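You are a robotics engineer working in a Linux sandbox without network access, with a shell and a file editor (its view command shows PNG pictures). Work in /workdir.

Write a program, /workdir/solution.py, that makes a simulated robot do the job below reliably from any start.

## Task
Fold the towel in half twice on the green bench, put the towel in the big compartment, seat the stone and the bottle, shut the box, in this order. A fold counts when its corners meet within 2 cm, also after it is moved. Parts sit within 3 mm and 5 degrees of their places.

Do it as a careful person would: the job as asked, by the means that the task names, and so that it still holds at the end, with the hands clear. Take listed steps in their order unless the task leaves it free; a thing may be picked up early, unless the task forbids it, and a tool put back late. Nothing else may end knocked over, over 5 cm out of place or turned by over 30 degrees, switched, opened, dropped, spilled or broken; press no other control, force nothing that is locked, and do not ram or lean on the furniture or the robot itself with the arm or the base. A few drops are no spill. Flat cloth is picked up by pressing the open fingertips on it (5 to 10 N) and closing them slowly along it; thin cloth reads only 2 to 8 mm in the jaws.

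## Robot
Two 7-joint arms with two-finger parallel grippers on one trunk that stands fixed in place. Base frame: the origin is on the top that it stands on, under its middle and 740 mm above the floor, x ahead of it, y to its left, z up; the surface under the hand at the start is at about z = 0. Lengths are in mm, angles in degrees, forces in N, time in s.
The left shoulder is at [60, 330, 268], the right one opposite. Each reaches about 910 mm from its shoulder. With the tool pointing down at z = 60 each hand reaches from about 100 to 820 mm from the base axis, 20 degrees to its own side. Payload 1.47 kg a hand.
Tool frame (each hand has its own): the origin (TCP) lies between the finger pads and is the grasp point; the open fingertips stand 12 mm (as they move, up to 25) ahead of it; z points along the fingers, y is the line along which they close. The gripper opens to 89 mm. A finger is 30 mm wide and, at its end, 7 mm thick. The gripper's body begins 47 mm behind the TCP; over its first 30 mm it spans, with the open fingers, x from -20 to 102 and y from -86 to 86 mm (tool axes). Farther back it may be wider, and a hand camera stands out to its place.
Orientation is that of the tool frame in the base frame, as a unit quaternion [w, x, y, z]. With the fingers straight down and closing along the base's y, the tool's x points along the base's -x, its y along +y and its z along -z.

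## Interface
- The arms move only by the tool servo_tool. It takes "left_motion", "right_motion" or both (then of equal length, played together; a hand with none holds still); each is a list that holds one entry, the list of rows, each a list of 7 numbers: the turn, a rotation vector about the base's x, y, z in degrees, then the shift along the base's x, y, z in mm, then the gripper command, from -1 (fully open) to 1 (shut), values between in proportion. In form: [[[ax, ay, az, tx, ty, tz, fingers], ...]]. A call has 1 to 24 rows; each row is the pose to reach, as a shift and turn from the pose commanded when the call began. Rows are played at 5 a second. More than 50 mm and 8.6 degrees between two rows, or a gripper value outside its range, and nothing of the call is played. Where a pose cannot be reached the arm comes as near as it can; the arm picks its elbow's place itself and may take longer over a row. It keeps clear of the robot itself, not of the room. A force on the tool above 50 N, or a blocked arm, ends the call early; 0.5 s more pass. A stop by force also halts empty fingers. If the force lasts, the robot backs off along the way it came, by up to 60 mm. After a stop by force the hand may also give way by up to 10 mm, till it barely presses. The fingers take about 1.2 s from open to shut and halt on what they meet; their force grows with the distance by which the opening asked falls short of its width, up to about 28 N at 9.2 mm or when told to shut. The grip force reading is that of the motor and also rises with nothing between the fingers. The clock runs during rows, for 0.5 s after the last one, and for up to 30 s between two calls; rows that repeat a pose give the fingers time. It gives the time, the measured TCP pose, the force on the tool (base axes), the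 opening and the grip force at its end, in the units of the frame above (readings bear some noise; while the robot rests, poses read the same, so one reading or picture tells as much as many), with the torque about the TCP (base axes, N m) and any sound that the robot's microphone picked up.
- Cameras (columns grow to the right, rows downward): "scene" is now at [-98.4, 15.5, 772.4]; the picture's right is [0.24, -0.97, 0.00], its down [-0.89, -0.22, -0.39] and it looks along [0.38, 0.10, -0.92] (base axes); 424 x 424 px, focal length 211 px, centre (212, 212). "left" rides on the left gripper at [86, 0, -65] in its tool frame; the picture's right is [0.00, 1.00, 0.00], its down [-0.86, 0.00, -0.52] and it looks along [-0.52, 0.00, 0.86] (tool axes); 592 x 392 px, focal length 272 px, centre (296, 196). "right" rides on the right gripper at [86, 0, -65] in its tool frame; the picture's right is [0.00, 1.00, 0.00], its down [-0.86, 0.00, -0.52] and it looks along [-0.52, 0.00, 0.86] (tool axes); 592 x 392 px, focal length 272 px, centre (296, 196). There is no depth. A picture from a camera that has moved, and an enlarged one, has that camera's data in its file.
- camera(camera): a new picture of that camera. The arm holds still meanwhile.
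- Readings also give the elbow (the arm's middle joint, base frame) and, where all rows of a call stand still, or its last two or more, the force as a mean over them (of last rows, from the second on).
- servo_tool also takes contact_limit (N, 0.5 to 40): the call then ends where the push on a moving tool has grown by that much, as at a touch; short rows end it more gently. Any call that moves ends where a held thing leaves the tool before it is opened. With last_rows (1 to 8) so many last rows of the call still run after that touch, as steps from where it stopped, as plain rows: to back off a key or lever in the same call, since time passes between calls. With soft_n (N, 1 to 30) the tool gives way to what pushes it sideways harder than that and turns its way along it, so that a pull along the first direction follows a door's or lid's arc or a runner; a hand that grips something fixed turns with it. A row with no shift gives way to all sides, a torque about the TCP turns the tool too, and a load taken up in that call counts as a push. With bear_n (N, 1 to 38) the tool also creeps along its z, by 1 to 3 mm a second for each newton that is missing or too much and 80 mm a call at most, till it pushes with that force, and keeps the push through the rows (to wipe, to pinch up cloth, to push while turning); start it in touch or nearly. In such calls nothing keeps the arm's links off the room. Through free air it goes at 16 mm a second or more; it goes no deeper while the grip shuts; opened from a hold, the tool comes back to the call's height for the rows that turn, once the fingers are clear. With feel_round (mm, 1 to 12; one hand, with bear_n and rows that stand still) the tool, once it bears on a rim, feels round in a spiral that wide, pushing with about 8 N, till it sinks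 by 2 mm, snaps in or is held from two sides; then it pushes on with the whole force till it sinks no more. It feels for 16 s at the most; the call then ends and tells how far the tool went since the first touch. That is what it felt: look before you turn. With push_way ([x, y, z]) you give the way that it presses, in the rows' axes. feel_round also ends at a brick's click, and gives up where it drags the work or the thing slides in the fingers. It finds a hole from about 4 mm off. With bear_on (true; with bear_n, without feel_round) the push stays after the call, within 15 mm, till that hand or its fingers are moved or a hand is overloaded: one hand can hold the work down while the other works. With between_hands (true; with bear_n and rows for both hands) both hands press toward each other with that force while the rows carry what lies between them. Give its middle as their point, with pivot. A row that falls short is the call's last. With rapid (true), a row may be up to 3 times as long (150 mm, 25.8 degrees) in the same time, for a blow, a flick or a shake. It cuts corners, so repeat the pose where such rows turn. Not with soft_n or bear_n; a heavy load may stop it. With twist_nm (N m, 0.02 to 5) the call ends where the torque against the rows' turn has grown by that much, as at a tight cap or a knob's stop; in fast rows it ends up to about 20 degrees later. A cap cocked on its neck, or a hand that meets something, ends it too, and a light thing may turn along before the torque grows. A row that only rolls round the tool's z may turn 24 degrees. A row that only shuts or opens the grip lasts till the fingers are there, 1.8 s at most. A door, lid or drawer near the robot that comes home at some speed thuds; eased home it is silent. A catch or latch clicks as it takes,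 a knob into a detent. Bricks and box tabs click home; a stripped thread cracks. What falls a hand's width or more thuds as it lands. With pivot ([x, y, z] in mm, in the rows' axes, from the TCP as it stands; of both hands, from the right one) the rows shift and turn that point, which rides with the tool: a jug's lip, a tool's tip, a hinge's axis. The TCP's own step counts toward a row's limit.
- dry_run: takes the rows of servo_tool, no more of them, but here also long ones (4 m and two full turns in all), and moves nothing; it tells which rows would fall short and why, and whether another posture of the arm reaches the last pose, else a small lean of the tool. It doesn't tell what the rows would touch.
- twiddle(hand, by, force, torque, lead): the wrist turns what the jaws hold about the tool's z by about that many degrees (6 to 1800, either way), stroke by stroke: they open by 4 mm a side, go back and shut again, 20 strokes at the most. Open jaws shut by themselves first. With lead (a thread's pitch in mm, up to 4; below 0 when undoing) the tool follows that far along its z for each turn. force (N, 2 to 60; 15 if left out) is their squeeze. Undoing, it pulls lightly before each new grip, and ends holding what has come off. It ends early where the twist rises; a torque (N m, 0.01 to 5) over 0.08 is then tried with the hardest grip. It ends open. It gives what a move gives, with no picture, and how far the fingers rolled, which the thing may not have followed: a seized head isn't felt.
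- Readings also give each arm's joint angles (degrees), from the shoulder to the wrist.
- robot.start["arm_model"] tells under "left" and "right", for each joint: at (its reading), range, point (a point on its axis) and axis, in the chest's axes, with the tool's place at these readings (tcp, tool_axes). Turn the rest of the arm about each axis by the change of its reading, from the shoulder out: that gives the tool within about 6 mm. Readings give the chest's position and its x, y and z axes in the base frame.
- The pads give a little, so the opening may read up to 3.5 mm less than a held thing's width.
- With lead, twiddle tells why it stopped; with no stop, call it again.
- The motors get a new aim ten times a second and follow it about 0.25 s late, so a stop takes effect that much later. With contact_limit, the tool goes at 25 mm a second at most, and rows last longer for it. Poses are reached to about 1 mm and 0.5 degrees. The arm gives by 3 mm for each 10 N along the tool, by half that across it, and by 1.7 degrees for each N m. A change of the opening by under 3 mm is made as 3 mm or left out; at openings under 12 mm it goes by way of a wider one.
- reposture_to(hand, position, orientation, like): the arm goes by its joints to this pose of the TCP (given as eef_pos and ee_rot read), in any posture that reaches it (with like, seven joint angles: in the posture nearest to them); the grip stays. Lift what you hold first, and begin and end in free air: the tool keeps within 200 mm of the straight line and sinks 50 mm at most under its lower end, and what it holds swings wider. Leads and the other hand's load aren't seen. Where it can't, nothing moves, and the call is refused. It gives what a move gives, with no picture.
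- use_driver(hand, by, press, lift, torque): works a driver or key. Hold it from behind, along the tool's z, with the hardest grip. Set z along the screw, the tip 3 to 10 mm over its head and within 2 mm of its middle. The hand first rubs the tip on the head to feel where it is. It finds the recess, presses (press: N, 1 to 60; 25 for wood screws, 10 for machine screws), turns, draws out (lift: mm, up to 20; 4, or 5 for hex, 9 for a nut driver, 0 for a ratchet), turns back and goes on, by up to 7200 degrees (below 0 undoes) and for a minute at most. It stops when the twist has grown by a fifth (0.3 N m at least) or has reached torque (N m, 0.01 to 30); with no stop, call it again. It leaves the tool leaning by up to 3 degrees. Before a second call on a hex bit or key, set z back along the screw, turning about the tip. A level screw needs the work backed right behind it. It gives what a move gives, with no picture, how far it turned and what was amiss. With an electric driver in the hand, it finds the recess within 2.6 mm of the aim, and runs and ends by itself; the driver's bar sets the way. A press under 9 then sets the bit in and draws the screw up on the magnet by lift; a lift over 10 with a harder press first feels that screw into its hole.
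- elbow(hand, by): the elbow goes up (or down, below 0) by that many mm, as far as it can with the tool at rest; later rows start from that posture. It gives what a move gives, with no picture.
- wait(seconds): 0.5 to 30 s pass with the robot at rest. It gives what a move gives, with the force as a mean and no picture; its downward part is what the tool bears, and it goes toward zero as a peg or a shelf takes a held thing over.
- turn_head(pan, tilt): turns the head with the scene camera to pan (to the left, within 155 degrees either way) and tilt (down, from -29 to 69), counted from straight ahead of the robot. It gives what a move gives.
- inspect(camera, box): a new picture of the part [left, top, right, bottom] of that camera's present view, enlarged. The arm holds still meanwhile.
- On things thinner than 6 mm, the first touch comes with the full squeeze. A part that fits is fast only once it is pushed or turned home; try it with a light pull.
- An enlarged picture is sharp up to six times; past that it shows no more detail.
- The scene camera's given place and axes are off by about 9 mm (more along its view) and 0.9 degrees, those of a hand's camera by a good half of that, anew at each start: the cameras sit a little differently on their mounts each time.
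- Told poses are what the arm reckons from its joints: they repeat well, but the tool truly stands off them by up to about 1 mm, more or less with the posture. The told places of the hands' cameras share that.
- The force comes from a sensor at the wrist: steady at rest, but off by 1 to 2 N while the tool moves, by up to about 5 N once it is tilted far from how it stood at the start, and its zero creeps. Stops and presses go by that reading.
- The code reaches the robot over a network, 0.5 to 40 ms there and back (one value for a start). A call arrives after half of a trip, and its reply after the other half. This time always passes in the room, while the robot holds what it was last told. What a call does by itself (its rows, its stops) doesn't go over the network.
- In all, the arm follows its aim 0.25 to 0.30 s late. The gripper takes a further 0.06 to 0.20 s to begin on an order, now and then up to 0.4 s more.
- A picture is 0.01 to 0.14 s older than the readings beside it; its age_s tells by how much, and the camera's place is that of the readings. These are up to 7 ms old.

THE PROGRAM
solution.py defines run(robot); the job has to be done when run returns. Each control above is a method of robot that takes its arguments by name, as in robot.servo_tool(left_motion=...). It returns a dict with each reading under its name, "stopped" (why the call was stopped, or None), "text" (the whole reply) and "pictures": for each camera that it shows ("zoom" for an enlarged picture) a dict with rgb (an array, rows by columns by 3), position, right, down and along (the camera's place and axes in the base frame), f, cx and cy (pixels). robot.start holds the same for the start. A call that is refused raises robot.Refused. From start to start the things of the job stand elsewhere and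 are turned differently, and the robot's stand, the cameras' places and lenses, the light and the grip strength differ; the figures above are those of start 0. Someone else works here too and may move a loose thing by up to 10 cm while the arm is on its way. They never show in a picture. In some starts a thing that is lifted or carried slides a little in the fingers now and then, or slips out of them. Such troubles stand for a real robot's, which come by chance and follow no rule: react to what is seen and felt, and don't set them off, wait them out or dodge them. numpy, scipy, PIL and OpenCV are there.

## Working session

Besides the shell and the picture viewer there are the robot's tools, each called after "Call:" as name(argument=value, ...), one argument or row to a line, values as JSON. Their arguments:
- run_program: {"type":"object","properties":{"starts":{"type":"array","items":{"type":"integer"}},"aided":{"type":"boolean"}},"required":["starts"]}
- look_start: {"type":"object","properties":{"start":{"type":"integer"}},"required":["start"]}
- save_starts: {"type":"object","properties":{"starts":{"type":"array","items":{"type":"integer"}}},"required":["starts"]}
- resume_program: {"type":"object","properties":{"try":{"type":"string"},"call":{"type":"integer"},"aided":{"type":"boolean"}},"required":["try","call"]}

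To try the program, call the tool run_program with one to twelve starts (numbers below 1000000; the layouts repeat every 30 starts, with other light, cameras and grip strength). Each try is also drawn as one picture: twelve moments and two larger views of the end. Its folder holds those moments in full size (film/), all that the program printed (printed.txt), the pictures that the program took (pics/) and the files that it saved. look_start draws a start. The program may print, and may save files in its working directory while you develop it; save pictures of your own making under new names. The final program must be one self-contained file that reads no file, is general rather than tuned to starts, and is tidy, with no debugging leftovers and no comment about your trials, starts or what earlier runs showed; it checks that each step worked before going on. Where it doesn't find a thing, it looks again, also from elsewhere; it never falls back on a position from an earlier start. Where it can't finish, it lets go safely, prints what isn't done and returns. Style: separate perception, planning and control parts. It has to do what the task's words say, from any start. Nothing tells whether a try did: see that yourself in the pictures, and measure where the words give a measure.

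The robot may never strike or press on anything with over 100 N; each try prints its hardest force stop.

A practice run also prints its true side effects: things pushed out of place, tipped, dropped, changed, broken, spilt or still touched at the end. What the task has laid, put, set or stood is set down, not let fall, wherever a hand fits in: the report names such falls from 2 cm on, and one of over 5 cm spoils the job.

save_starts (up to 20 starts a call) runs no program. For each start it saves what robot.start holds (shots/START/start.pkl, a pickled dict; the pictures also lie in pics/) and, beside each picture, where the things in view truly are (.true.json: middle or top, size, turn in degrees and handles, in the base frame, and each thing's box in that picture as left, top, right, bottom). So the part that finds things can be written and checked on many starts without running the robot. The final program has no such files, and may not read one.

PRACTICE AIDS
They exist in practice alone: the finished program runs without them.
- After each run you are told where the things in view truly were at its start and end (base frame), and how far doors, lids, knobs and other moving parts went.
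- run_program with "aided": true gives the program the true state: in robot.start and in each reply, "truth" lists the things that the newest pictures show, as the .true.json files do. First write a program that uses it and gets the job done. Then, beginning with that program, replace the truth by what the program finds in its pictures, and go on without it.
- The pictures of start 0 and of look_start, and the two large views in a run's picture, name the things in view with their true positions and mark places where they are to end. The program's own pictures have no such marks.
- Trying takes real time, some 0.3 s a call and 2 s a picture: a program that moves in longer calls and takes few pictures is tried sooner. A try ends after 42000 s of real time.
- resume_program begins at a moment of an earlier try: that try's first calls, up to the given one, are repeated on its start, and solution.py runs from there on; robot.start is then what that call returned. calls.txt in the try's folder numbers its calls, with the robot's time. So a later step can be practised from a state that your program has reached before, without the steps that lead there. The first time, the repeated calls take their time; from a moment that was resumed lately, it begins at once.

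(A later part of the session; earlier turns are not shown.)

```bash
cd /workdir && cat src/c_edges.py src/f_route.py
```

```text
# ======================================================================================
# Perception: fitting known shapes to edges
# ======================================================================================

def pieces(starts, ends, length):
    """Cuts the lines from `starts` to `ends` into short pieces, each given by its two ends."""
    cut = []
    for start, end in zip(np.asarray(starts, float), np.asarray(ends, float)):
        points = np.linspace(start, end, int(np.ceil(norm(end - start) / length + 1e-6)) + 1)
        cut.append(np.stack([points[:-1], points[1:]], 1))
    return np.concatenate(cut)


def find_edges(view, image, pixels, reach):
    """Across each piece in the picture, the nearby place where `image` rises most steeply towards its left."""
    normals = -left_of(unit(pixels[:, 1] - pixels[:, 0]))
    steps = np.arange(-reach - 2, reach + 2.1, 0.5)
    spots = np.linspace(pixels[:, 0], pixels[:, 1], 5)[1:-1]
    profiles = view.sample(image, spots[:, :, None] + steps[:, None] * normals[:, None], np.nan).mean(0)
    rises = np.nan_to_num(ndimage.gaussian_filter1d(profiles, 1.6, axis=1, order=1))
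    rises = norm(rises) if rises.ndim == 3 else rises
    peaks = (rises[:, 1:-1] > rises[:, :-2]) & (rises[:, 1:-1] >= rises[:, 2:]) & (np.abs(steps[1:-1]) <= reach)
    best = (peaks * rises[:, 1:-1] * np.exp(-0.5 * (steps[1:-1] / reach) ** 2)).argmax(1)
    before, rise, after = (rises[np.arange(len(best)), best + offset] for offset in range(3))
    shifts = steps[best + 1] + 0.25 * ((after - before) / np.maximum(2 * rise - before - after, 1e-6)).clip(-1, 1)
    return spots[1] + shifts[:, None] * normals, normals, 4.0 * rise * peaks[np.arange(len(best)), best]


def fit_edges(guess, spread, outlines, reaches):
    """Adjusts `guess` till the outlines lie on edges. Returns it with the share of the pieces that do.

    `outlines(values)` lists (view, image, trace), where `trace(values)` gives the pieces in that picture.
    """
    values = guess = np.asarray(guess, float)
    for reach in reaches:
        found = [(trace, *find_edges(view, image, trace(values), reach)) for view, image, trace in outlines(values)]

        def misses(trial):
            return np.concatenate([((trace(trial).mean(1) - marks) * normals).sum(-1)[rises > 4.0]
                                   for trace, marks, normals, rises in found])

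        values = least_squares(lambda trial: np.r_[misses(trial), (trial - guess) / spread * reach / 8], values,
                               loss="soft_l1", f_scale=reach / 10, x_scale=spread, max_nfev=15).x
    return values, (np.abs(misses(values)) < 1.0).sum() / sum(len(entry[1]) for entry in found)


def silhouette(view, pose, hull):
    """The pieces of a convex body's outline in a view, in the body's own axes."""
    order = cv2.convexHull(view.project(pose.outward(hull)).clip(-1e4, 1e4).astype(np.float32), returnPoints=False)[:, 0]
    return pieces(hull[order], hull[np.roll(order, -1)], np.ptp(hull, axis=0).max() / 18)


# Straight edges of an open finger, from the middle of its pad's tip.
FINGER_EDGES = pieces([(17.3, 2.5, -3.3), (17.3, 6.3, -5), (9.5, 13.1, -16), (-11, 0.1, -1.1), (-14.4, 0.1, -36)],
                      [(17.3, 5.0, -3.3), (17.3, 6.3, -14), (9.5, 13.1, -30), (11, 0.1, -1.1), (-14.4, 0.1, -6)], 2.4)


def hand_camera_mount(view, tool, opening):
    """How a hand's camera sits, from where it sees the open fingers; None if they are not seen well."""
    finger = FINGER_EDGES + [0, opening / 2, tip_length(opening)]
    edges = tool.outward(np.r_[finger, finger[:, ::-1] * [1, -1, 1]])
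    outlines = [(view, view.linear.mean(-1), lambda mount: view.mounted(mount).project(edges))]
    fits = [fit_edges([0, down, along, 0, 0, 0], np.repeat([3.0, 0.35], 3), lambda _: outlines, (20, 10, 5, 2))
            for down, along in ((0, 0), (0, 6), (0, -6), (3, 6), (-3, -6))]
    mount, support = max(fits, key=lambda fit: fit[1])
    return mount if support > 0.7 else None


def scene_camera_mount(views, things):
    """How the scene camera sits, from where it sees the feet of the arms and things of known place."""
    bodies = [(thing.pose, HULLS[thing.name]) for thing in things]
    bodies += [(standing(foot.centre, 0), drum(foot.rim, 0, 8)) for foot in FEET[:2]]

    def outlines(mount):
        for view, (pose, hull) in itertools.product(views, bodies):
            edges = pose.outward(silhouette(view.mounted(mount), pose, hull))
            yield view, view.greenness, lambda trial, view=view, edges=edges: view.mounted(trial).project(edges)

    return fit_edges(np.zeros(6), np.repeat([6.0, 0.6], 3), outlines, (20, 10, 5, 2))[0]


# ======================================================================================
# Perception: the bench and the rigid things
# ======================================================================================

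MATERIALS = {"box": "wood", "lid": "wood", "stone": "stone", "bottle": "pale"}


def blobs(mask, least):
    """The pixels of each patch of a mask, largest first."""
    labels, count = ndimage.label(mask)
    sizes = np.bincount(labels.ravel())
    order = [label for label in np.argsort(-sizes) if label and sizes[label] >= least]
    return [np.argwhere(labels == label)[:, ::-1] for label in order]


def find_bench(view):
    """The bench top and the wall along one of its long sides, as (point, inward normal)."""
    patches = [view.on_plane(pixels, 0.0)[:, :2] for pixels in blobs(ndimage.binary_opening(view.material("bench")), 40)]
    if not patches:
        raise Trouble("the green bench is not in view")
    band = bounding_rect(patches[0])
    band = replace(band, size=(band.size[0] + 1000, band.size[1] + 60))
    bench = bounding_rect(np.concatenate([points for points in patches if (band.distance(points) < 0).all()]))
    ahead = left_of(direction(bench.yaw))
    ahead *= np.sign(ahead[0])
    beyond = Rect(bench.centre + ahead * (bench.size[1] / 2 + 70), bench.yaw, (600, 40)).lattice(20)
    floor_ahead = np.median(view.sample(view.colours, view.project(at_height(beyond, 0.0)))[:, 0]) > 0.5
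    normal = ahead if floor_ahead else -ahead
    return bench, (bench.centre - normal * bench.size[1] / 2, normal)


def share_of(view, material, points):
    pixels = view.project(points)
    return float(view.sample(view.material(material), pixels).sum() / max(view.holds(pixels).sum(), 1))


def rough_places(view, name, region, rest, floor):
    """(x, y, yaw) at which the thing's outline best covers each patch of its colour within `region`."""
    hull = HULLS[name]
    size = np.ptp(hull, axis=0)
    bench, own = view.material("bench"), view.material(MATERIALS[name])
    body = ~bench & ~view.material("dark") if name == "bottle" and not floor else own
    yaws = np.arange(0, 360, 15) if rest is lying else [0] if name == "bottle" else np.arange(0, 180, 6)
    for pixels in blobs(ndimage.binary_closing(own), 12)[:30]:
        middle = view.on_plane(pixels.mean(0), floor + size[2] / 2)
        share = len(pixels) * view.pixel_size(middle) ** 2 / (size[0] * size[1])
        if region.distance(middle) > 0 or not 0.15 < share < 4:
            continue
        grid = Grid(view.on_plane(pixels.mean(0), floor), 1.5 * size.max(), size.max() / 40)
        evidence = grid.show(view, 1.0 * body - (~own if floor else bench), floor)
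        best = []
        for yaw in yaws:
            shadow = grid.cells(view.on_plane(view.project(rest(middle[:2], yaw, floor).outward(hull)), floor))
            inside = np.zeros(evidence.shape, np.float32)
            cv2.fillConvexPoly(inside, cv2.convexHull(shadow.clip(-999, 999).round().astype(np.int32)), 1.0)
            scores = cv2.filter2D(evidence, -1, 2 * inside - cv2.dilate(inside, np.ones((9, 9))), borderType=cv2.BORDER_CONSTANT)
            _, score, _, cell = cv2.minMaxLoc(scores)
            best.append((score, *(middle[:2] + (np.array(cell) - len(scores) // 2) * grid.cell), yaw))
        yield np.array(max(best)[1:])


def fit_thing(views, name, place, rest=standing, floor=0.0):
    """The thing whose outline fits the views best near (x, y, yaw), and the share of the outline that is seen."""
    hull = HULLS[name]

    def pose_at(values):
        return rest(values[:2], values[2], floor)

    def outlines_in(image_of):
        def outlines(values):
            for view in views:
                edges = silhouette(view, pose_at(values), hull)
                yield view, image_of(view), lambda trial, view=view, edges=edges: view.project(pose_at(trial).outward(edges))
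        return outlines

    def around(view):
        return 100.0 * (~view.material(MATERIALS[name]) if floor else view.material("bench"))

    reach = float(np.clip(np.ptp(hull, axis=0).max() / 15 / views[0].pixel_size(pose_at(place).point), 4, 20))
    spread = np.array([20.0, 20.0, 10.0])
    place, _ = fit_edges(place, spread, outlines_in(around), (reach, 3))
    place, support = fit_edges(place, spread, outlines_in(lambda view: view.linear if name == "bottle" or floor else view.greenness), (2,))
    return Thing(name, pose_at(place)), support


def looks_right(view, thing):
    """Whether the picture shows what belongs inside the thing's outline."""
    hull, pose = HULLS[thing.name], thing.pose
    edges = silhouette(view, pose, hull)[:, 0]
    middle = (hull.min(0) + hull.max(0)) / 2
    inside = pose.outward(np.concatenate([middle + part * (edges - middle) for part in (0.3, 0.6, 0.85)]))
    if share_of(view, "bench", inside) > 0.1 or share_of(view, MATERIALS[thing.name], inside) < 0.25:
        return False
    if thing.name == "bottle":
        return share_of(view, "towel", pose.outward(drum(3, 42, 45))) > 0.4
    if thing.name == "stone":
        return share_of(view, "stone", inside) > 0.55 > 2 * share_of(view, "stone", pose.outward(middle + 1.4 * (edges - middle)))
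    has_knob = share_of(view, "grey", pose.outward(drum(5, 36, 39))) > 0.6
    return has_knob == (thing.name == "lid")


def turn_insert_ahead(views, box):
    """The box, turned by half a turn if the reddish insert is at its other end."""
    strip = at_height(Rect(np.array([0.0, 92.0]), 0.0, (150, 40)).lattice(10), INSERT_TOP)
    hues = []
    for end in ([1, 1, 1], [1, -1, 1]):
        seen = np.concatenate([view.sample(view.colours, view.project(box.pose.outward(strip * end)), -9.0) for view in views])
        wood = seen[(seen[:, 0] > 0.38) & (seen[:, 0] < 0.7)]
        hues.append(np.median(wood[:, 0] - wood[:, 1]) if len(wood) else 0.44)
    return box if hues[0] > hues[1] else Thing("box", standing(box.pose.point, box.yaw + 180))


def find_thing(view, name, region, floor=0.0):
    """The best match of a thing within `region` and the share of its outline that is seen, or (None, 0)."""
    best, best_support = None, 0.0
    for rest in (standing, lying) if name == "bottle" else (standing,):
        for place in rough_places(view, name, region, rest, floor):
            thing, support = fit_thing([view], name, place, rest, floor)
            if support > max(best_support, 0.45) and looks_right(view, thing):
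                best, best_support = thing, support + 0.05 * (rest is standing)
    return best, best_support


def locate_roughly(views, name, near, yaw):
    """A thing that lies on or against another one, from where two views show its colour; None if they do not."""
    material, area, middle_height = {"stone": ("stone", 2200, 12.5), "bottle": ("pale", 900, 15.0), "lid": ("dark", 800, 25.0)}[name]
    matches = []
    for pair in itertools.product(*(blobs(ndimage.binary_opening(view.material(material)), 60)[:12] for view in views)):
        rays = [view.rays(pixels.mean(0)) for view, pixels in zip(views, pair)]
        depths = np.linalg.lstsq(np.stack([rays[0], -rays[1]], 1), views[1].pose.point - views[0].pose.point, rcond=None)[0]
        ends = np.array([view.pose.point + depth * ray for view, depth, ray in zip(views, depths, rays)])
        middle = ends.mean(0)
        sizes = [abs(np.log(len(pixels) * view.pixel_size(middle) ** 2 / area)) for view, pixels in zip(views, pair)]
        if 5 < middle[2] < 115 and norm(middle[:2] - near) < 250 and max(sizes) < 1.1:
            matches.append((norm(ends[0] - ends[1]) + 5 * sum(sizes), middle, pair))
    misfit, middle, pair = min(matches, key=lambda match: match[0], default=(np.inf, None, None))
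    if misfit > 16:
        return None
    floor = max(middle[2] - middle_height, 1.0)
    if name == "lid":
        return Thing(name, standing(middle, yaw, floor))
    poses = [(standing, turned) for turned in range(0, 180, 15 if name == "stone" else 180)]
    poses += [(lying, turned) for turned in range(0, 360, 20) if name == "bottle"]
    fits = [fit_thing(views, name, (*middle[:2], turned), rest, floor) for rest, turned in poses]
    return max(fits, key=lambda fit: fit[1] - norm(fit[0].centre - middle[:2]) / 60)[0]


def within_view(view, pose, edges, image):
    """Those of a body's pieces that fall on a part of `image` that is not blanked out."""
    values = view.sample(image, view.project(pose.outward(edges)), np.nan)
    return edges[np.isfinite(values.reshape(len(edges), -1)).all(1)]


def fit_pocket(view, box, held):
    """The box, moved so that its rim and the pockets lie where a view from just above shows them, or None."""
    cover = np.zeros(view.greenness.shape, np.uint8)
    cv2.fillConvexPoly(cover, cv2.convexHull(view.project(held.pose.outward(HULLS[held.name])).round().astype(np.int32)), 1)
    hidden = ndimage.binary_dilation(cover | view.material("finger"), iterations=5)
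    shading = 60 * np.log(view.rgb.mean(-1) + 4)
    outlines = []
    for hull, image in [(HULLS["box"], view.greenness)] + [(POCKETS[name], shading) for name in {held.name, "bottle"}]:
        image = np.where(hidden, np.nan, image)
        edges = within_view(view, box.pose, silhouette(view, box.pose, hull), image)
        if hull is not HULLS["box"]:
            over_rim = view.on_plane(view.project(box.pose.outward(edges[:, 0])), box.prism.height)
            edges = edges[box.prism.distance(over_rim) < -BOX_WALL - 3]
        if len(edges):
            outlines.append((view, image, lambda trial, edges=edges: view.project(standing(trial[:2], trial[2]).outward(edges))))
    place, support = fit_edges((*box.centre, box.yaw), np.array([1.0, 1.0, 0.05]), lambda _: outlines, (8, 4, 2))
    return Thing("box", standing(place[:2], place[2])) if support > 0.45 else None


def fit_held(view, tool, thing, earlier=None):
    """How a held thing lies off from where it is thought to be: a shift and a turn in tool axes.

    With an `earlier` fit, far slides are tried too; they count only if they fit clearly better than it does.
    """
    local, image, lid = tool.inverse().then(thing.pose), 40 * np.log(view.rgb + 12), thing.name == "lid"
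    rim = HULLS["lid"][[1, 3, 7, 5]]

    def outlines(slide):
        pose = tool.then(slid(local, slide))
        for hull in (BOTTLE_BODY, BOTTLE_CAP) if thing.name == "bottle" else (HULLS[thing.name],):
            edges = pieces(rim, np.roll(rim, -1, 0), 10) if lid else silhouette(view, pose, hull)
            edges = np.r_[edges[:1], within_view(view, pose, edges, image)]
            yield view, image, lambda trial, edges=edges: view.project(tool.then(slid(local, trial)).outward(edges))

    spread = np.array([0.3, 0.01, 0.3, 2, 2, 2] if lid else [1, 0.01, 1, 0.01, 0.5, 0.01])
    slide, support = fit_edges(np.zeros(6) if earlier is None else earlier, spread, outlines, (4 if earlier is None else 2.5, 2))
    if earlier is None:
        return slide
    down = -tool.axes[2] * [1, 0, 1]
    trials = itertools.product([2], (0, 9, -9, 20, -20), (0, 7, -7, 15, -15)) if lid else (
        (2, 0, 0), (5, 0, 0), (8, 0, 0), (12, 0, 0), (3, 10, 0), (3, -10, 0))
    fits = [fit_edges(earlier + np.r_[sunk * down, spun * down + [0, tipped, 0]], spread, outlines, (16 if lid else 8, 4, 2))
            for sunk, tipped, spun in trials]
    return max([(slide, support + 0.1), *fits], key=lambda fit: fit[1])[0]


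def slid(local, slide):
    pivot = np.array([0.0, 0.0, 16.0])
    return Pose(pivot + slide[:3], turn_matrix(slide[3:])).then(local.shifted(-pivot))


@dataclass
class Room:
    """What the arms have to keep clear of: walls as (point, inward normal), named prisms, refused (hand, joints)."""
    bench: Rect
    walls: list
    prisms: dict
    refused: list = field(default_factory=list)

    def without(self, *names):
        return replace(self, prisms={name: prism for name, prism in self.prisms.items() if name not in names})

    def with_open_box(self):
        """The same room with the four walls of the box in place of its whole body."""
        box = self.prisms["box"]
        length, width = box.size
        sides = [((end * (length - BOX_WALL) / 2, 0), (BOX_WALL, width)) for end in (-1, 1)]
        sides += [((0, end * (width - BOX_WALL) / 2), (length, BOX_WALL)) for end in (-1, 1)]
        walls = {index: Rect(box.outward(middle), box.yaw, size, box.height) for index, (middle, size) in enumerate(sides)}
        return replace(self, prisms={**self.without("box").prisms, **walls})

    def clearance(self, points):
        """How far points on the bench lie from its edge and from all that stands on it."""
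        return np.min([-self.bench.distance(points)] + [prism.distance(points) for prism in [*self.prisms.values(), *FEET]], 0)


def posture_gap(hand, joints, room, other_joints, opening=FULL_OPENING, load=None):
    """Least distance of a travelling arm from everything; `load` has points of a held thing, in tool axes."""
    tool = arm_chain(hand, joints)[2]
    prisms = [*room.prisms.values(), *FEET, disc((0, 0), 2000.0, HULLS["box"][:, 2].max())]
    gaps = [room_gap(hand, joints, room.walls), things_gap(tool, gripper_points(opening), prisms),
            arms_gap({hand: joints, other(hand): other_joints})]
    if load is not None:
        walls = [Rect(point - 500 * normal, heading(normal), (1000, 4000), 2000.0) for point, normal in room.walls]
        gaps.append(things_gap(tool, load, prisms + walls + [disc((-30, 0), 50, 500)]))
        points = tool.point[..., None, :] + load[::2] @ np.swapaxes(tool.axes, -1, -2)
        for arm, posture, last in ((hand, joints, 3), (other(hand), other_joints, 6)):
            distances = norm(points[..., None, :] - arm_spheres(arm, posture)[..., None, SPHERE_JOINTS <= last, :])
            gaps.append((distances - SPHERE_RADII[SPHERE_JOINTS <= last]).min((-1, -2)))
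    return np.min(gaps, axis=0)


def posture_margin(hand, joints, room, opening=FULL_OPENING):
    """How far a posture is from those that the robot cannot or will not take beside the resting other arm."""
    spheres = arm_spheres(hand, joints)[..., WRIST_SPHERES, :]
    margins = [3 * (joint_slack(joints) - 3), reach_slack(joints), room_gap(hand, joints, room.walls) - 13,
               things_gap(arm_chain(hand, joints)[2], gripper_points(opening), FEET[2:4]) - 21,
               arms_gap({hand: joints, other(hand): resting_posture(other(hand))}) - 32, 3 * (joints[..., 5] - 6)]
    for prism in [*room.prisms.values(), disc((0, 0), 2000.0)]:
        gaps = np.maximum(prism.distance(spheres), spheres[..., 2] - prism.height) - SPHERE_RADII[WRIST_SPHERES]
        margins.append(3 * gaps.min(-1))
    margins += [3 * (np.abs(joints - posture).max(-1) - 12) for arm, posture in room.refused if arm == hand]
    return np.nan_to_num(np.min(margins, axis=0), nan=-99.0)


def tucked_posture(hand, swing, radius, height, wrist):
    point = at_height(SHOULDER[hand][:2] + radius * direction(swing), height)
    joints = upright_posture(hand, Pose(point, tool_axes(swing + 180)))
    joints[[0, 6]] = swing, wrist
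    return joints


def leg_is_plain(hand, postures):
    """Whether the tool stays so near its straight line that the arm takes this leg as it is."""
    points = arm_chain(hand, postures)[2].point
    line = points[-1] - points[0]
    along = ((points - points[0]) @ line / max(line @ line, 1.0)).clip(0, 1)[:, None]
    sag = min(points[0, 2], points[-1, 2]) - points[:, 2].min()
    return norm(points - points[0] - along * line).max() < 160.0 and sag < 35.0


def find_route(hand, start, goal, gap_of, room):
    """Postures to pass on the way to `goal` so that `gap_of` stays wide, or None."""
    wanted = min(35.0, gap_of(start) - 3.0, gap_of(goal) - 3.0)
    routes = [[]]
    for parts in ([0.5], [0.0], [1.0], [0.0, 1.0], [0.25, 0.75], [0.0, 0.5, 1.0], [0.0, 0.33, 0.67, 1.0]):
        for radius, height in itertools.product((430, 340, 260, 210), (180, 300, 420)):
            between = [start + (goal - start) * part for part in parts]
            routes.append([tucked_posture(hand, joints[0], radius, height, joints[6]) for joints in between])
    routes = [[start, *route, goal] for route in routes]
    best, best_gap = None, min(8.0, wanted)
    for route in sorted(routes, key=lambda route: (np.abs(np.diff(route, axis=0)).max(1) + 35).sum()):
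        legs = [np.linspace(a, b, int(np.abs(b - a)[:6].max() / 3 + abs(b[6] - a[6]) / 12) + 3)
                for a, b in zip(route, route[1:])]
        gap = gap_of(np.concatenate(legs)).min()
        if gap > best_gap - 1e-6 and all(leg_is_plain(hand, leg) for leg in legs) and all(
                posture_margin(hand, posture, room) > 0 for posture in route[1:-1]):
            best, best_gap = route[1:], gap
            if gap >= wanted:
                break
    return best


def resting_posture(hand):
    side = 1 if hand == "left" else -1
    return tucked_posture(hand, side * 55.0, 320.0, 260.0, 0.0)
```

```bash
cd /workdir && cat src/g_parts.py src/h_control.py
```

```text
# ======================================================================================
# Planning: looking, and moving the rigid things
# ======================================================================================

HOVER = {"stone": 90.0, "bottle": 90.0, "lid": 110.0}
FINGER_ROOM = 26.0


def looking_posture(hand, target, distance, room, joints, avoid=None):
    """The posture nearest to `joints` in which the hand's camera looks at `target`, well away from the point `avoid`."""
    yaws, pitches = np.array(list(itertools.product(range(0, 360, 15), (22, 36, 8, -10)))).T
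    axes = tool_axes(yaws, pitches)
    cameras = target - axes @ (distance * unit([-0.34, 0, 0.94]))
    postures = upright_posture(hand, Pose(cameras - axes @ [86.0, 0, -65.0], axes))
    margins = np.minimum(posture_gap(hand, postures, room, resting_posture(other(hand))) - 15, posture_margin(hand, postures, room) - 4)
    costs = (np.abs(postures - joints) @ [1, 1, 0, 1, 0.5, 0.5, 0.4]) + 6 * np.abs(pitches - 22)
    if avoid is not None:
        costs = costs + 15 * (0.45 * distance - norm(cameras - avoid)).clip(0)
    return postures[np.argmin(np.where(margins > 0, costs, np.inf))] if margins.max() > 0 else None


def grips_of(thing, seating):
    """The ways to hold a thing: poses of the tool in the thing's axes, the widths held and a cost for each."""
    if seating and (thing.floor > 0 or not thing.upright):
        ways = []
    elif not thing.upright:
        ways = [(yaw, pitch, 45 if yaw % 180 else 28) for yaw in range(0, 360, 90) for pitch in range(-60, 61, 15)]
    elif thing.name != "stone":
        pitches = (0, 14, -14, 28, -28, 42, -42)[:5 if seating else 7]
        ways = itertools.product(range(0, 360, 15), pitches, [30 if thing.name == "lid" else 28])
    elif seating:
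        ways = itertools.product((0, 180), (0, 8, -8, 16, -16), [25])
    else:
        ways = [(yaw, pitch, 75 if yaw % 180 else 25) for yaw in range(0, 360, 90) for pitch in range(-42, 43, 7)]
    yaws, pitches, widths = np.array(list(ways), float).reshape(-1, 3).T
    lowest = 17.0 if thing.name == "lid" else 14.0 if seating else 6.0
    tips = (lowest + 14.0 * np.abs(np.sin(np.radians(pitches))))[:, None] * UP
    axes = tool_axes(yaws, pitches)
    grips = Pose(tips - axes[..., 2] * tip_length(widths)[:, None], axes)
    if not thing.upright:
        body = np.outer(widths == 28, [1, 0, 0]) * (8 * axes[:, :1, 2] - 7)
        grips = lying(np.zeros(2), 0).inverse().then(grips.shifted(body))
    return grips, widths, np.abs(pitches) + 0.4 * (widths - 25)


def access(hand, tools, room, opening, hover):
    """How well the hand gets down to each of these poses; positive where it can."""
    opening = np.minimum(opening, FULL_OPENING)
    points = gripper_points(opening)
    margins = [np.minimum(3 * things_gap(tools, points, [*room.prisms.values(), *FEET]), 40.0),
               40 * (things_gap(tools, points, [disc((0, 0), 2000.0)]) - 1.5), -400 * (tools.axes[..., 2, 2] + 0.4)]
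    return np.min(margins + [posture_margin(hand, upright_posture(hand, tools.shifted(lift * UP)), room, opening)
                             for lift in (0.0, hover)], axis=0)


def seat_poses(name, box):
    """The poses in which a thing sits in its place; round and even things have several."""
    yaws = np.arange(0, 360, 15 if name == "bottle" else 180)
    return box.pose.then(Pose(np.tile(SEATS[name], (len(yaws), 1)), turn(2, yaws)))


@dataclass
class Carry:
    hand: str
    grip: Pose
    width: float
    goal: Pose
    worth: float


def best_goal(name, hand, grip, width, goals, goal_costs, room):
    """The carry to the best of `goals` for a thing that is held in a given way, or None."""
    setting = access(hand, goals.then(grip), room.without(name).with_open_box(), width + 8, HOVER[name])
    worth = np.where(setting > 0, 2 * np.minimum(setting, 15) - goal_costs, -np.inf)
    return Carry(hand, grip, width, goals[worth.argmax()], worth.max()) if setting.max() > 0 else None


def plan_carry(thing, goals, goal_costs, room, seating=False):
    """The best hand and grip to take a thing to one of `goals`, or None."""
    grips, widths, costs = grips_of(thing, seating)
    beneath = [name for name, prism in room.prisms.items() if name != "box" and prism.distance(thing.centre) < 0]
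    best = None
    for hand in HANDS if len(widths) else ():
        taking = access(hand, thing.pose.then(grips), room.without(thing.name, *beneath).with_open_box(),
                        widths + FINGER_ROOM, HOVER[thing.name])
        merits = taking - costs
        for index in sorted(np.flatnonzero(taking > 0), key=lambda index: -merits[index])[:4500 // len(goals.point)]:
            if best and best.worth >= merits[index] + 25 - np.min(goal_costs):
                break
            carry = best_goal(thing.name, hand, grips[index], widths[index], goals, goal_costs - merits[index], room)
            if carry and (best is None or carry.worth > best.worth):
                best = carry
    return best


def plan_seating(thing, box, room):
    return plan_carry(thing, seat_poses(thing.name, box), 0.0, room, seating=True)


def free_poses(thing, room, cost_of):
    """Batches of (poses, costs) of a thing on free parts of the bench, the cheapest first.

    `cost_of` judges the points that the thing would cover. A bottle on its side may also stay so, at the last.
    """
    big = thing.name == "lid"
    yaws, spots = thing.yaw + np.arange(0, 360, 15 if big else 45), room.bench.lattice(20 if big else 35)
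    spots, yaws = np.tile(spots, (len(yaws), 1)), np.repeat(yaws, len(spots))
    outline = Thing(thing.name, standing((0, 0), 0)).prism.lattice(50)
    points = spots[:, None] + outline @ np.swapaxes(turn(2, yaws)[:, :2, :2], 1, 2)
    clearance = room.without(thing.name).clearance(points).min(1)
    free = np.flatnonzero(clearance > (12 if big else 35))
    costs = np.full(len(spots), np.inf)
    costs[free] = cost_of(points[free]) - 0.3 * clearance[free].clip(max=40 if big else 80)
    order = np.argsort(costs)[:min(len(free), 1200 if thing.upright else 300)]
    for rest in [standing] + [lying] * (not thing.upright):
        for batch in np.array_split(order, len(order) // 150 + 1) if len(order) else ():
            yield rest(spots[batch], yaws[batch]), costs[batch]


def handy_poses(thing, box, room):
    """Free poses that both hands reach well, above all the one that is nearer to the box."""
    near, far = sorted((point[:2] for point in SHOULDER.values()), key=lambda point: norm(point - box.centre))

    def cost_of(points):
        spots = points.mean(1)
        excess = [np.abs(norm(spots - near) - 430) - 110, np.abs(norm(spots - far) - 460) - 140, 200 - spots[:, 0]]
        return 0.2 * np.clip(excess, 0, None).sum(0)

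    return free_poses(thing, room, cost_of)


def plan_relay(thing, box, room):
    """A carry to a spot on the bench, if possible one from which a hand can take the thing to its seat."""
    fallback = None
    for goals, costs in handy_poses(thing, box, room):
        carry = plan_carry(thing, goals, costs, room)
        if carry and plan_seating(Thing(thing.name, carry.goal), box, room):
            return carry
        fallback = fallback or carry
    return fallback


# ======================================================================================
# Control
# ======================================================================================

class Arms:
    """Moves the arms and keeps the last readings and the commanded poses."""

    ROWS_PER_CALL = 21

    def __init__(self, robot):
        self.robot = robot
        self.reply = robot.start
        self.aim = {hand: self.pose(hand) for hand in HANDS}
        self.opening = {hand: min(self.width(hand) + 0.1, FULL_OPENING) for hand in HANDS}
        self.refused = []

    def pose(self, hand):
        w, x, y, z = self.reply[f"{hand}_ee_rot"]
        return Pose(np.array(self.reply[f"{hand}_eef_pos"], float), Rotation.from_quat([x, y, z, w]).as_matrix())

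    def joints(self, hand):
        return np.array(self.reply[f"{hand}_joint angles"], float) * JOINT_SIGNS[hand]

    def width(self, hand):
        return float(self.reply[f"{hand}_grip_width"])

    def force(self, hand):
        return np.array(self.reply[f"{hand}_wrist_force"], float)

    def _rows(self, hand, poses, openings):
        aim = self.aim[hand]
        return [[[float(value) for value in (*turn_vector(pose.axes @ aim.axes.T), *(pose.point - aim.point),
                                             np.clip(1 - 2 * opening / FULL_OPENING, -1, 1))]
                 for pose, opening in zip(poses, openings)]]

    def play(self, paths, openings=None, **options):
        """Plays a list of poses for each given hand. Returns whether a touch that was asked for ended it."""
        count = max(len(path) for path in paths.values())
        paths = {hand: list(path) + [path[-1]] * (count - len(path)) for hand, path in paths.items()}
        grips = {hand: np.broadcast_to((openings or self.opening)[hand], count) for hand in paths}
        for first in range(0, count, self.ROWS_PER_CALL):
            part = slice(first, first + self.ROWS_PER_CALL)
            motions = {f"{hand}_motion": self._rows(hand, paths[hand][part], grips[hand][part]) for hand in paths}
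            try:
                self.reply = self.robot.servo_tool(**motions, **options)
            except self.robot.Refused as refusal:
                raise Trouble(f"a move was refused: {refusal}")
            stopped = self.reply["stopped"] or ""
            fell_short = "out of reach" in self.reply["text"]
            for hand in paths:
                self.opening[hand] = float(grips[hand][part][-1])
                goal, pose = paths[hand][part][-1], self.pose(hand)
                lost = stopped or fell_short or "bear_n" in options or "soft_n" in options
                self.aim[hand] = pose if lost else goal
            if "as much as was asked" in stopped or "feel_round" in options:
                return True
            if stopped or fell_short:
                raise Trouble(stopped or "out of reach")
        return False

    def move(self, goals, step=45.0, settle=0, **options):
        """Takes the given hands on straight ways to their goals, all arriving together."""
        count = max(len(straight(self.aim[hand], goal, step)) for hand, goal in goals.items())
        return self.play({hand: straight(self.aim[hand], goal, count=count) + [goal] * settle
                          for hand, goal in goals.items()}, **options)

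    def shift(self, hand, shift, **options):
        return self.move({hand: self.aim[hand].shifted(shift)}, **options)

    def settle(self, hand, goal):
        """Moves to `goal` and takes up what the arm falls short of it."""
        self.move({hand: goal}, settle=1)
        pose = self.pose(hand)
        self.move({hand: Pose(2 * goal.point - pose.point, goal.axes @ pose.axes.T @ goal.axes)}, settle=1)

    def grip(self, openings, rows=1):
        ramps = {hand: np.linspace(self.opening[hand], opening, rows + 1)[1:] for hand, opening in openings.items()}
        self.play({hand: [self.aim[hand]] * rows for hand in openings}, ramps)

    def open(self, hand):
        if self.opening[hand] < FULL_OPENING - 0.5:
            self.grip({hand: FULL_OPENING})

    def reposture(self, hand, joints):
        pose = arm_chain(hand, joints)[2]
        x, y, z, w = Rotation.from_matrix(pose.axes).as_quat()
        try:
            self.reply = self.robot.reposture_to(hand=hand, position=pose.point.tolist(), orientation=[w, x, y, z],
                                                 like=(joints * JOINT_SIGNS[hand]).tolist())
        except self.robot.Refused as refusal:
            self.refused.append((hand, joints))
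            raise Trouble(f"a posture was refused: {refusal}")
        arrived = norm(self.pose(hand).point - pose.point) < 4.0
        self.aim[hand] = pose if arrived else self.pose(hand)
        if self.reply["stopped"] or not arrived:
            raise Trouble(self.reply["stopped"] or "the arm did not reach its posture")

    def wait(self, seconds):
        self.reply = self.robot.wait(seconds=seconds)


class Eyes:
    """Takes the pictures and learns how the cameras sit on their mounts."""

    def __init__(self, arms):
        self.arms = arms
        self.mounts = {name: [] for name in (*HANDS, "scene")}
        self.last = {}

    def _view(self, name, picture):
        mount = np.median(self.mounts[name], axis=0) if self.mounts[name] else np.zeros(6)
        return View(picture, mount, self.last[name].bench_tint if name in self.last else None)

    def look(self, name):
        view = self._view(name, self.arms.robot.camera(camera=name)["pictures"][name])
        if name in HANDS and self.arms.width(name) > FULL_OPENING - 1 and len(self.mounts[name]) < 7:
            mount = hand_camera_mount(view, self.arms.pose(name), self.arms.width(name))
            if mount is not None:
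                self.mounts[name].append(mount)
                view = view.mounted(np.median(self.mounts[name], axis=0))
        self.last[name] = view
        return view

    def enlarge(self, centre, radius):
        """The scene camera's picture of the bench round `centre`."""
        whole = self.last["scene"]
        pixels = whole.project(drum(radius, 0, 40) + at_height(centre, 0.0))
        size = np.array(whole.rgb.shape[1::-1])
        side = min(np.ptp(pixels, axis=0).max(), size.min())
        first = ((pixels.min(0) + pixels.max(0) - side) / 2).clip(0, size - side)
        box = [int(value) for value in (*first, *(first + side))]
        return self._view("scene", self.arms.robot.inspect(camera="scene", box=box)["pictures"]["zoom"])


class Workplace:
    """Keeps what is known about the bench and takes the hands safely about it."""

    def __init__(self, robot):
        self.arms = Arms(robot)
        self.eyes = Eyes(self.arms)
        self.bench = self.wall = self.towel = None
        self.things = {}

    @property
    def room(self):
        prisms = {name: thing.prism for name, thing in self.things.items()}
        if self.towel is not None:
            prisms["towel"] = self.towel.prism
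        point, normal = self.wall
        return Room(self.bench, [(point + normal * (20.0 if self.eyes.mounts["scene"] else 50.0), normal)], prisms,
                    self.arms.refused)

    def go(self, hand, joints, load=None):
        arms = self.arms
        room = self.room.without(load.name) if load else self.room
        points = arms.pose(hand).inward(load.skin) if load else None

        def gap_of(postures):
            return posture_gap(hand, postures, room, arms.joints(other(hand)), arms.width(hand), points)

        if np.abs(joints - arms.joints(hand)).max() > 1.0:
            route = find_route(hand, arms.joints(hand), joints, gap_of, room)
            if route is None:
                arms.refused.append((hand, joints))
                raise Trouble(f"no clear way for the {hand} arm")
            for posture in route:
                arms.reposture(hand, posture)

    def travel(self, hand, pose, load=None):
        joints = upright_posture(hand, pose)
        if joint_slack(joints) < 0:
            raise Trouble(f"the {hand} arm cannot take that pose")
        self.go(hand, joints, load)

    def rise(self, *hands):
        low = {hand: self.arms.aim[hand].at(125.0) for hand in hands if self.arms.aim[hand].point[2] < 115.0}
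        if low:
            self.arms.move(low)

    def rest(self, *hands):
        """Takes the hands out of the way, first the one that is nearer to its own side."""
        self.rise(*hands)
        for hand in sorted(hands, key=lambda hand: norm(self.arms.aim[hand].point - SHOULDER[hand])):
            self.go(hand, resting_posture(hand))

    def look_at(self, target, distance=340.0, avoid=None):
        """A hand camera's picture of a point, taken from well away from the point `avoid`."""
        for hand in sorted(HANDS * 2, key=lambda hand: abs(norm(target - SHOULDER[hand]) - 480)):
            joints = looking_posture(hand, target, distance, self.room, self.arms.joints(hand), avoid)
            if joints is not None:
                self.rest(other(hand))
                self.rise(hand)
                try:
                    self.go(hand, joints)
                except Trouble:
                    continue
                self.arms.open(hand)
                return self.eyes.look(hand)
        self.rest(*HANDS)
        return self.eyes.enlarge(target, 200.0)

    def _note(self, views, names):
        """Notes where the views show the named things."""
        found = [find_thing(view, name, self.bench) for view in views for name in names]
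        for thing, _ in sorted(found, key=lambda match: -match[1]):
            if thing and thing.name not in self.things and all(
                    known.prism.distance(thing.centre) > 0 for known in self.things.values()):
                self.things[thing.name] = turn_insert_ahead(views, thing) if thing.name == "box" else thing

    def search(self, names, looks):
        """Looks for things anew: with the head, then with the hands wherever the bare bench has not been seen."""
        for name in names:
            self.things.pop(name, None)
        self.rest(*HANDS)
        views = overview = [self.eyes.enlarge(self.bench.outward((along, 0.0)), 330.0) for along in (-290.0, 0.0, 290.0)]
        unseen = replace(self.bench, size=np.subtract(self.bench.size, 60)).lattice(20)
        for looks_left in range(looks, -1, -1):
            self._note(views, [name for name in names if name not in self.things])
            for view in views:
                points = at_height(unseen, 0.0)
                unseen = unseen[(view.sample(view.material("bench"), view.project(points)) < 0.5) | (view.pixel_size(points) > 2.4)]
            hidden = unseen[self.room.without("towel").clearance(unseen) > 12]
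            if set(names) <= set(self.things) or not len(hidden) or not looks_left:
                break
            near = norm(hidden[:, None] - hidden) < 130
            spot = hidden[near[near.sum(1).argmax()]].mean(0)
            views = [self.look_at(at_height(spot, 0.0))]
            unseen = unseen[norm(unseen - spot) > 110]
        return overview

    def measure(self, name):
        """Looks at a thing from near by; searches the bench, the box and the lid if it is not where it was."""
        if name not in self.things or not self._look_round(self.things[name]):
            last = self.things.get(name)
            self.search([name], 10)
            guesses = [self.things[name]] if name in self.things else []
            guesses += [Thing(name, standing(prism.centre, last.yaw if last else 0.0))
                        for prism in self.room.without(name, "stone", "bottle").prisms.values()]
            if not any(self._look_round(guess) for guess in guesses):
                raise Trouble(f"the {name} was not found")
        return self.things[name]

    def _look_round(self, guess):
        """Looks for a thing near a guess, from two sides if need be. Returns whether it is found."""
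        name, target = guess.name, at_height(guess.centre, 20.0)
        distance = 340.0 if name in ("box", "lid") else 270.0
        views = []
        for _ in range(2):
            views.append(self.look_at(target, distance, views[0].pose.point if views else None))
            if self.recognise(views[-1], guess):
                return True
        thing = name != "box" and locate_roughly(views, name, guess.centre, guess.yaw)
        if thing:
            self.things[name] = thing
        return bool(thing)

    def recognise(self, view, guess):
        """Notes where a view shows a thing lying on the bare bench near a guess. Returns whether it does."""
        name = guess.name
        thing, support = fit_thing([view], name, (*guess.centre, guess.yaw), standing if guess.upright else lying)
        if support < 0.6 or not looks_right(view, thing):
            thing, _ = find_thing(view, name, disc(guess.centre, 250.0))
        others = self.room.without(name, "towel", "stone", "bottle").prisms.values() if name != "box" else ()
        if thing is None or any(prism.distance(thing.prism.lattice(20)).min() < -6 for prism in others):
            return False
        self.things[name] = turn_insert_ahead([view], thing) if name == "box" else thing
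        return True

    def _learn_mount(self, hand):
        """Shows a hand's camera its open fingers before one background after another."""
        self.arms.open(hand)
        for wrist in (0.0, 100.0, -100.0, 50.0, -50.0):
            if len(self.eyes.mounts[hand]) < 3:
                self.go(hand, np.r_[resting_posture(hand)[:6], wrist])
                self.eyes.look(hand)
        self.rest(hand)

    def survey(self):
        self.arms.reply = self.arms.robot.turn_head(pan=0.0, tilt=62.0)
        self.bench, self.wall = find_bench(self.eyes.look("scene"))
        self.rest(*HANDS)
        for hand in HANDS:
            self._learn_mount(hand)
        self.arms.reply = self.arms.robot.turn_head(pan=float(self.bench.centre[1] / 15), tilt=62.0)
        self.bench, self.wall = find_bench(self.eyes.look("scene"))
        overview = self.search(["box", "lid", "stone", "bottle"], 5)
        self.eyes.mounts["scene"] = [scene_camera_mount(overview, [self.measure("lid"), self.measure("box")])]
        self.eyes.last["scene"] = self.eyes.last["scene"].mounted(self.eyes.mounts["scene"][0])
        self.bench, self.wall = find_bench(self.eyes.last["scene"])
```

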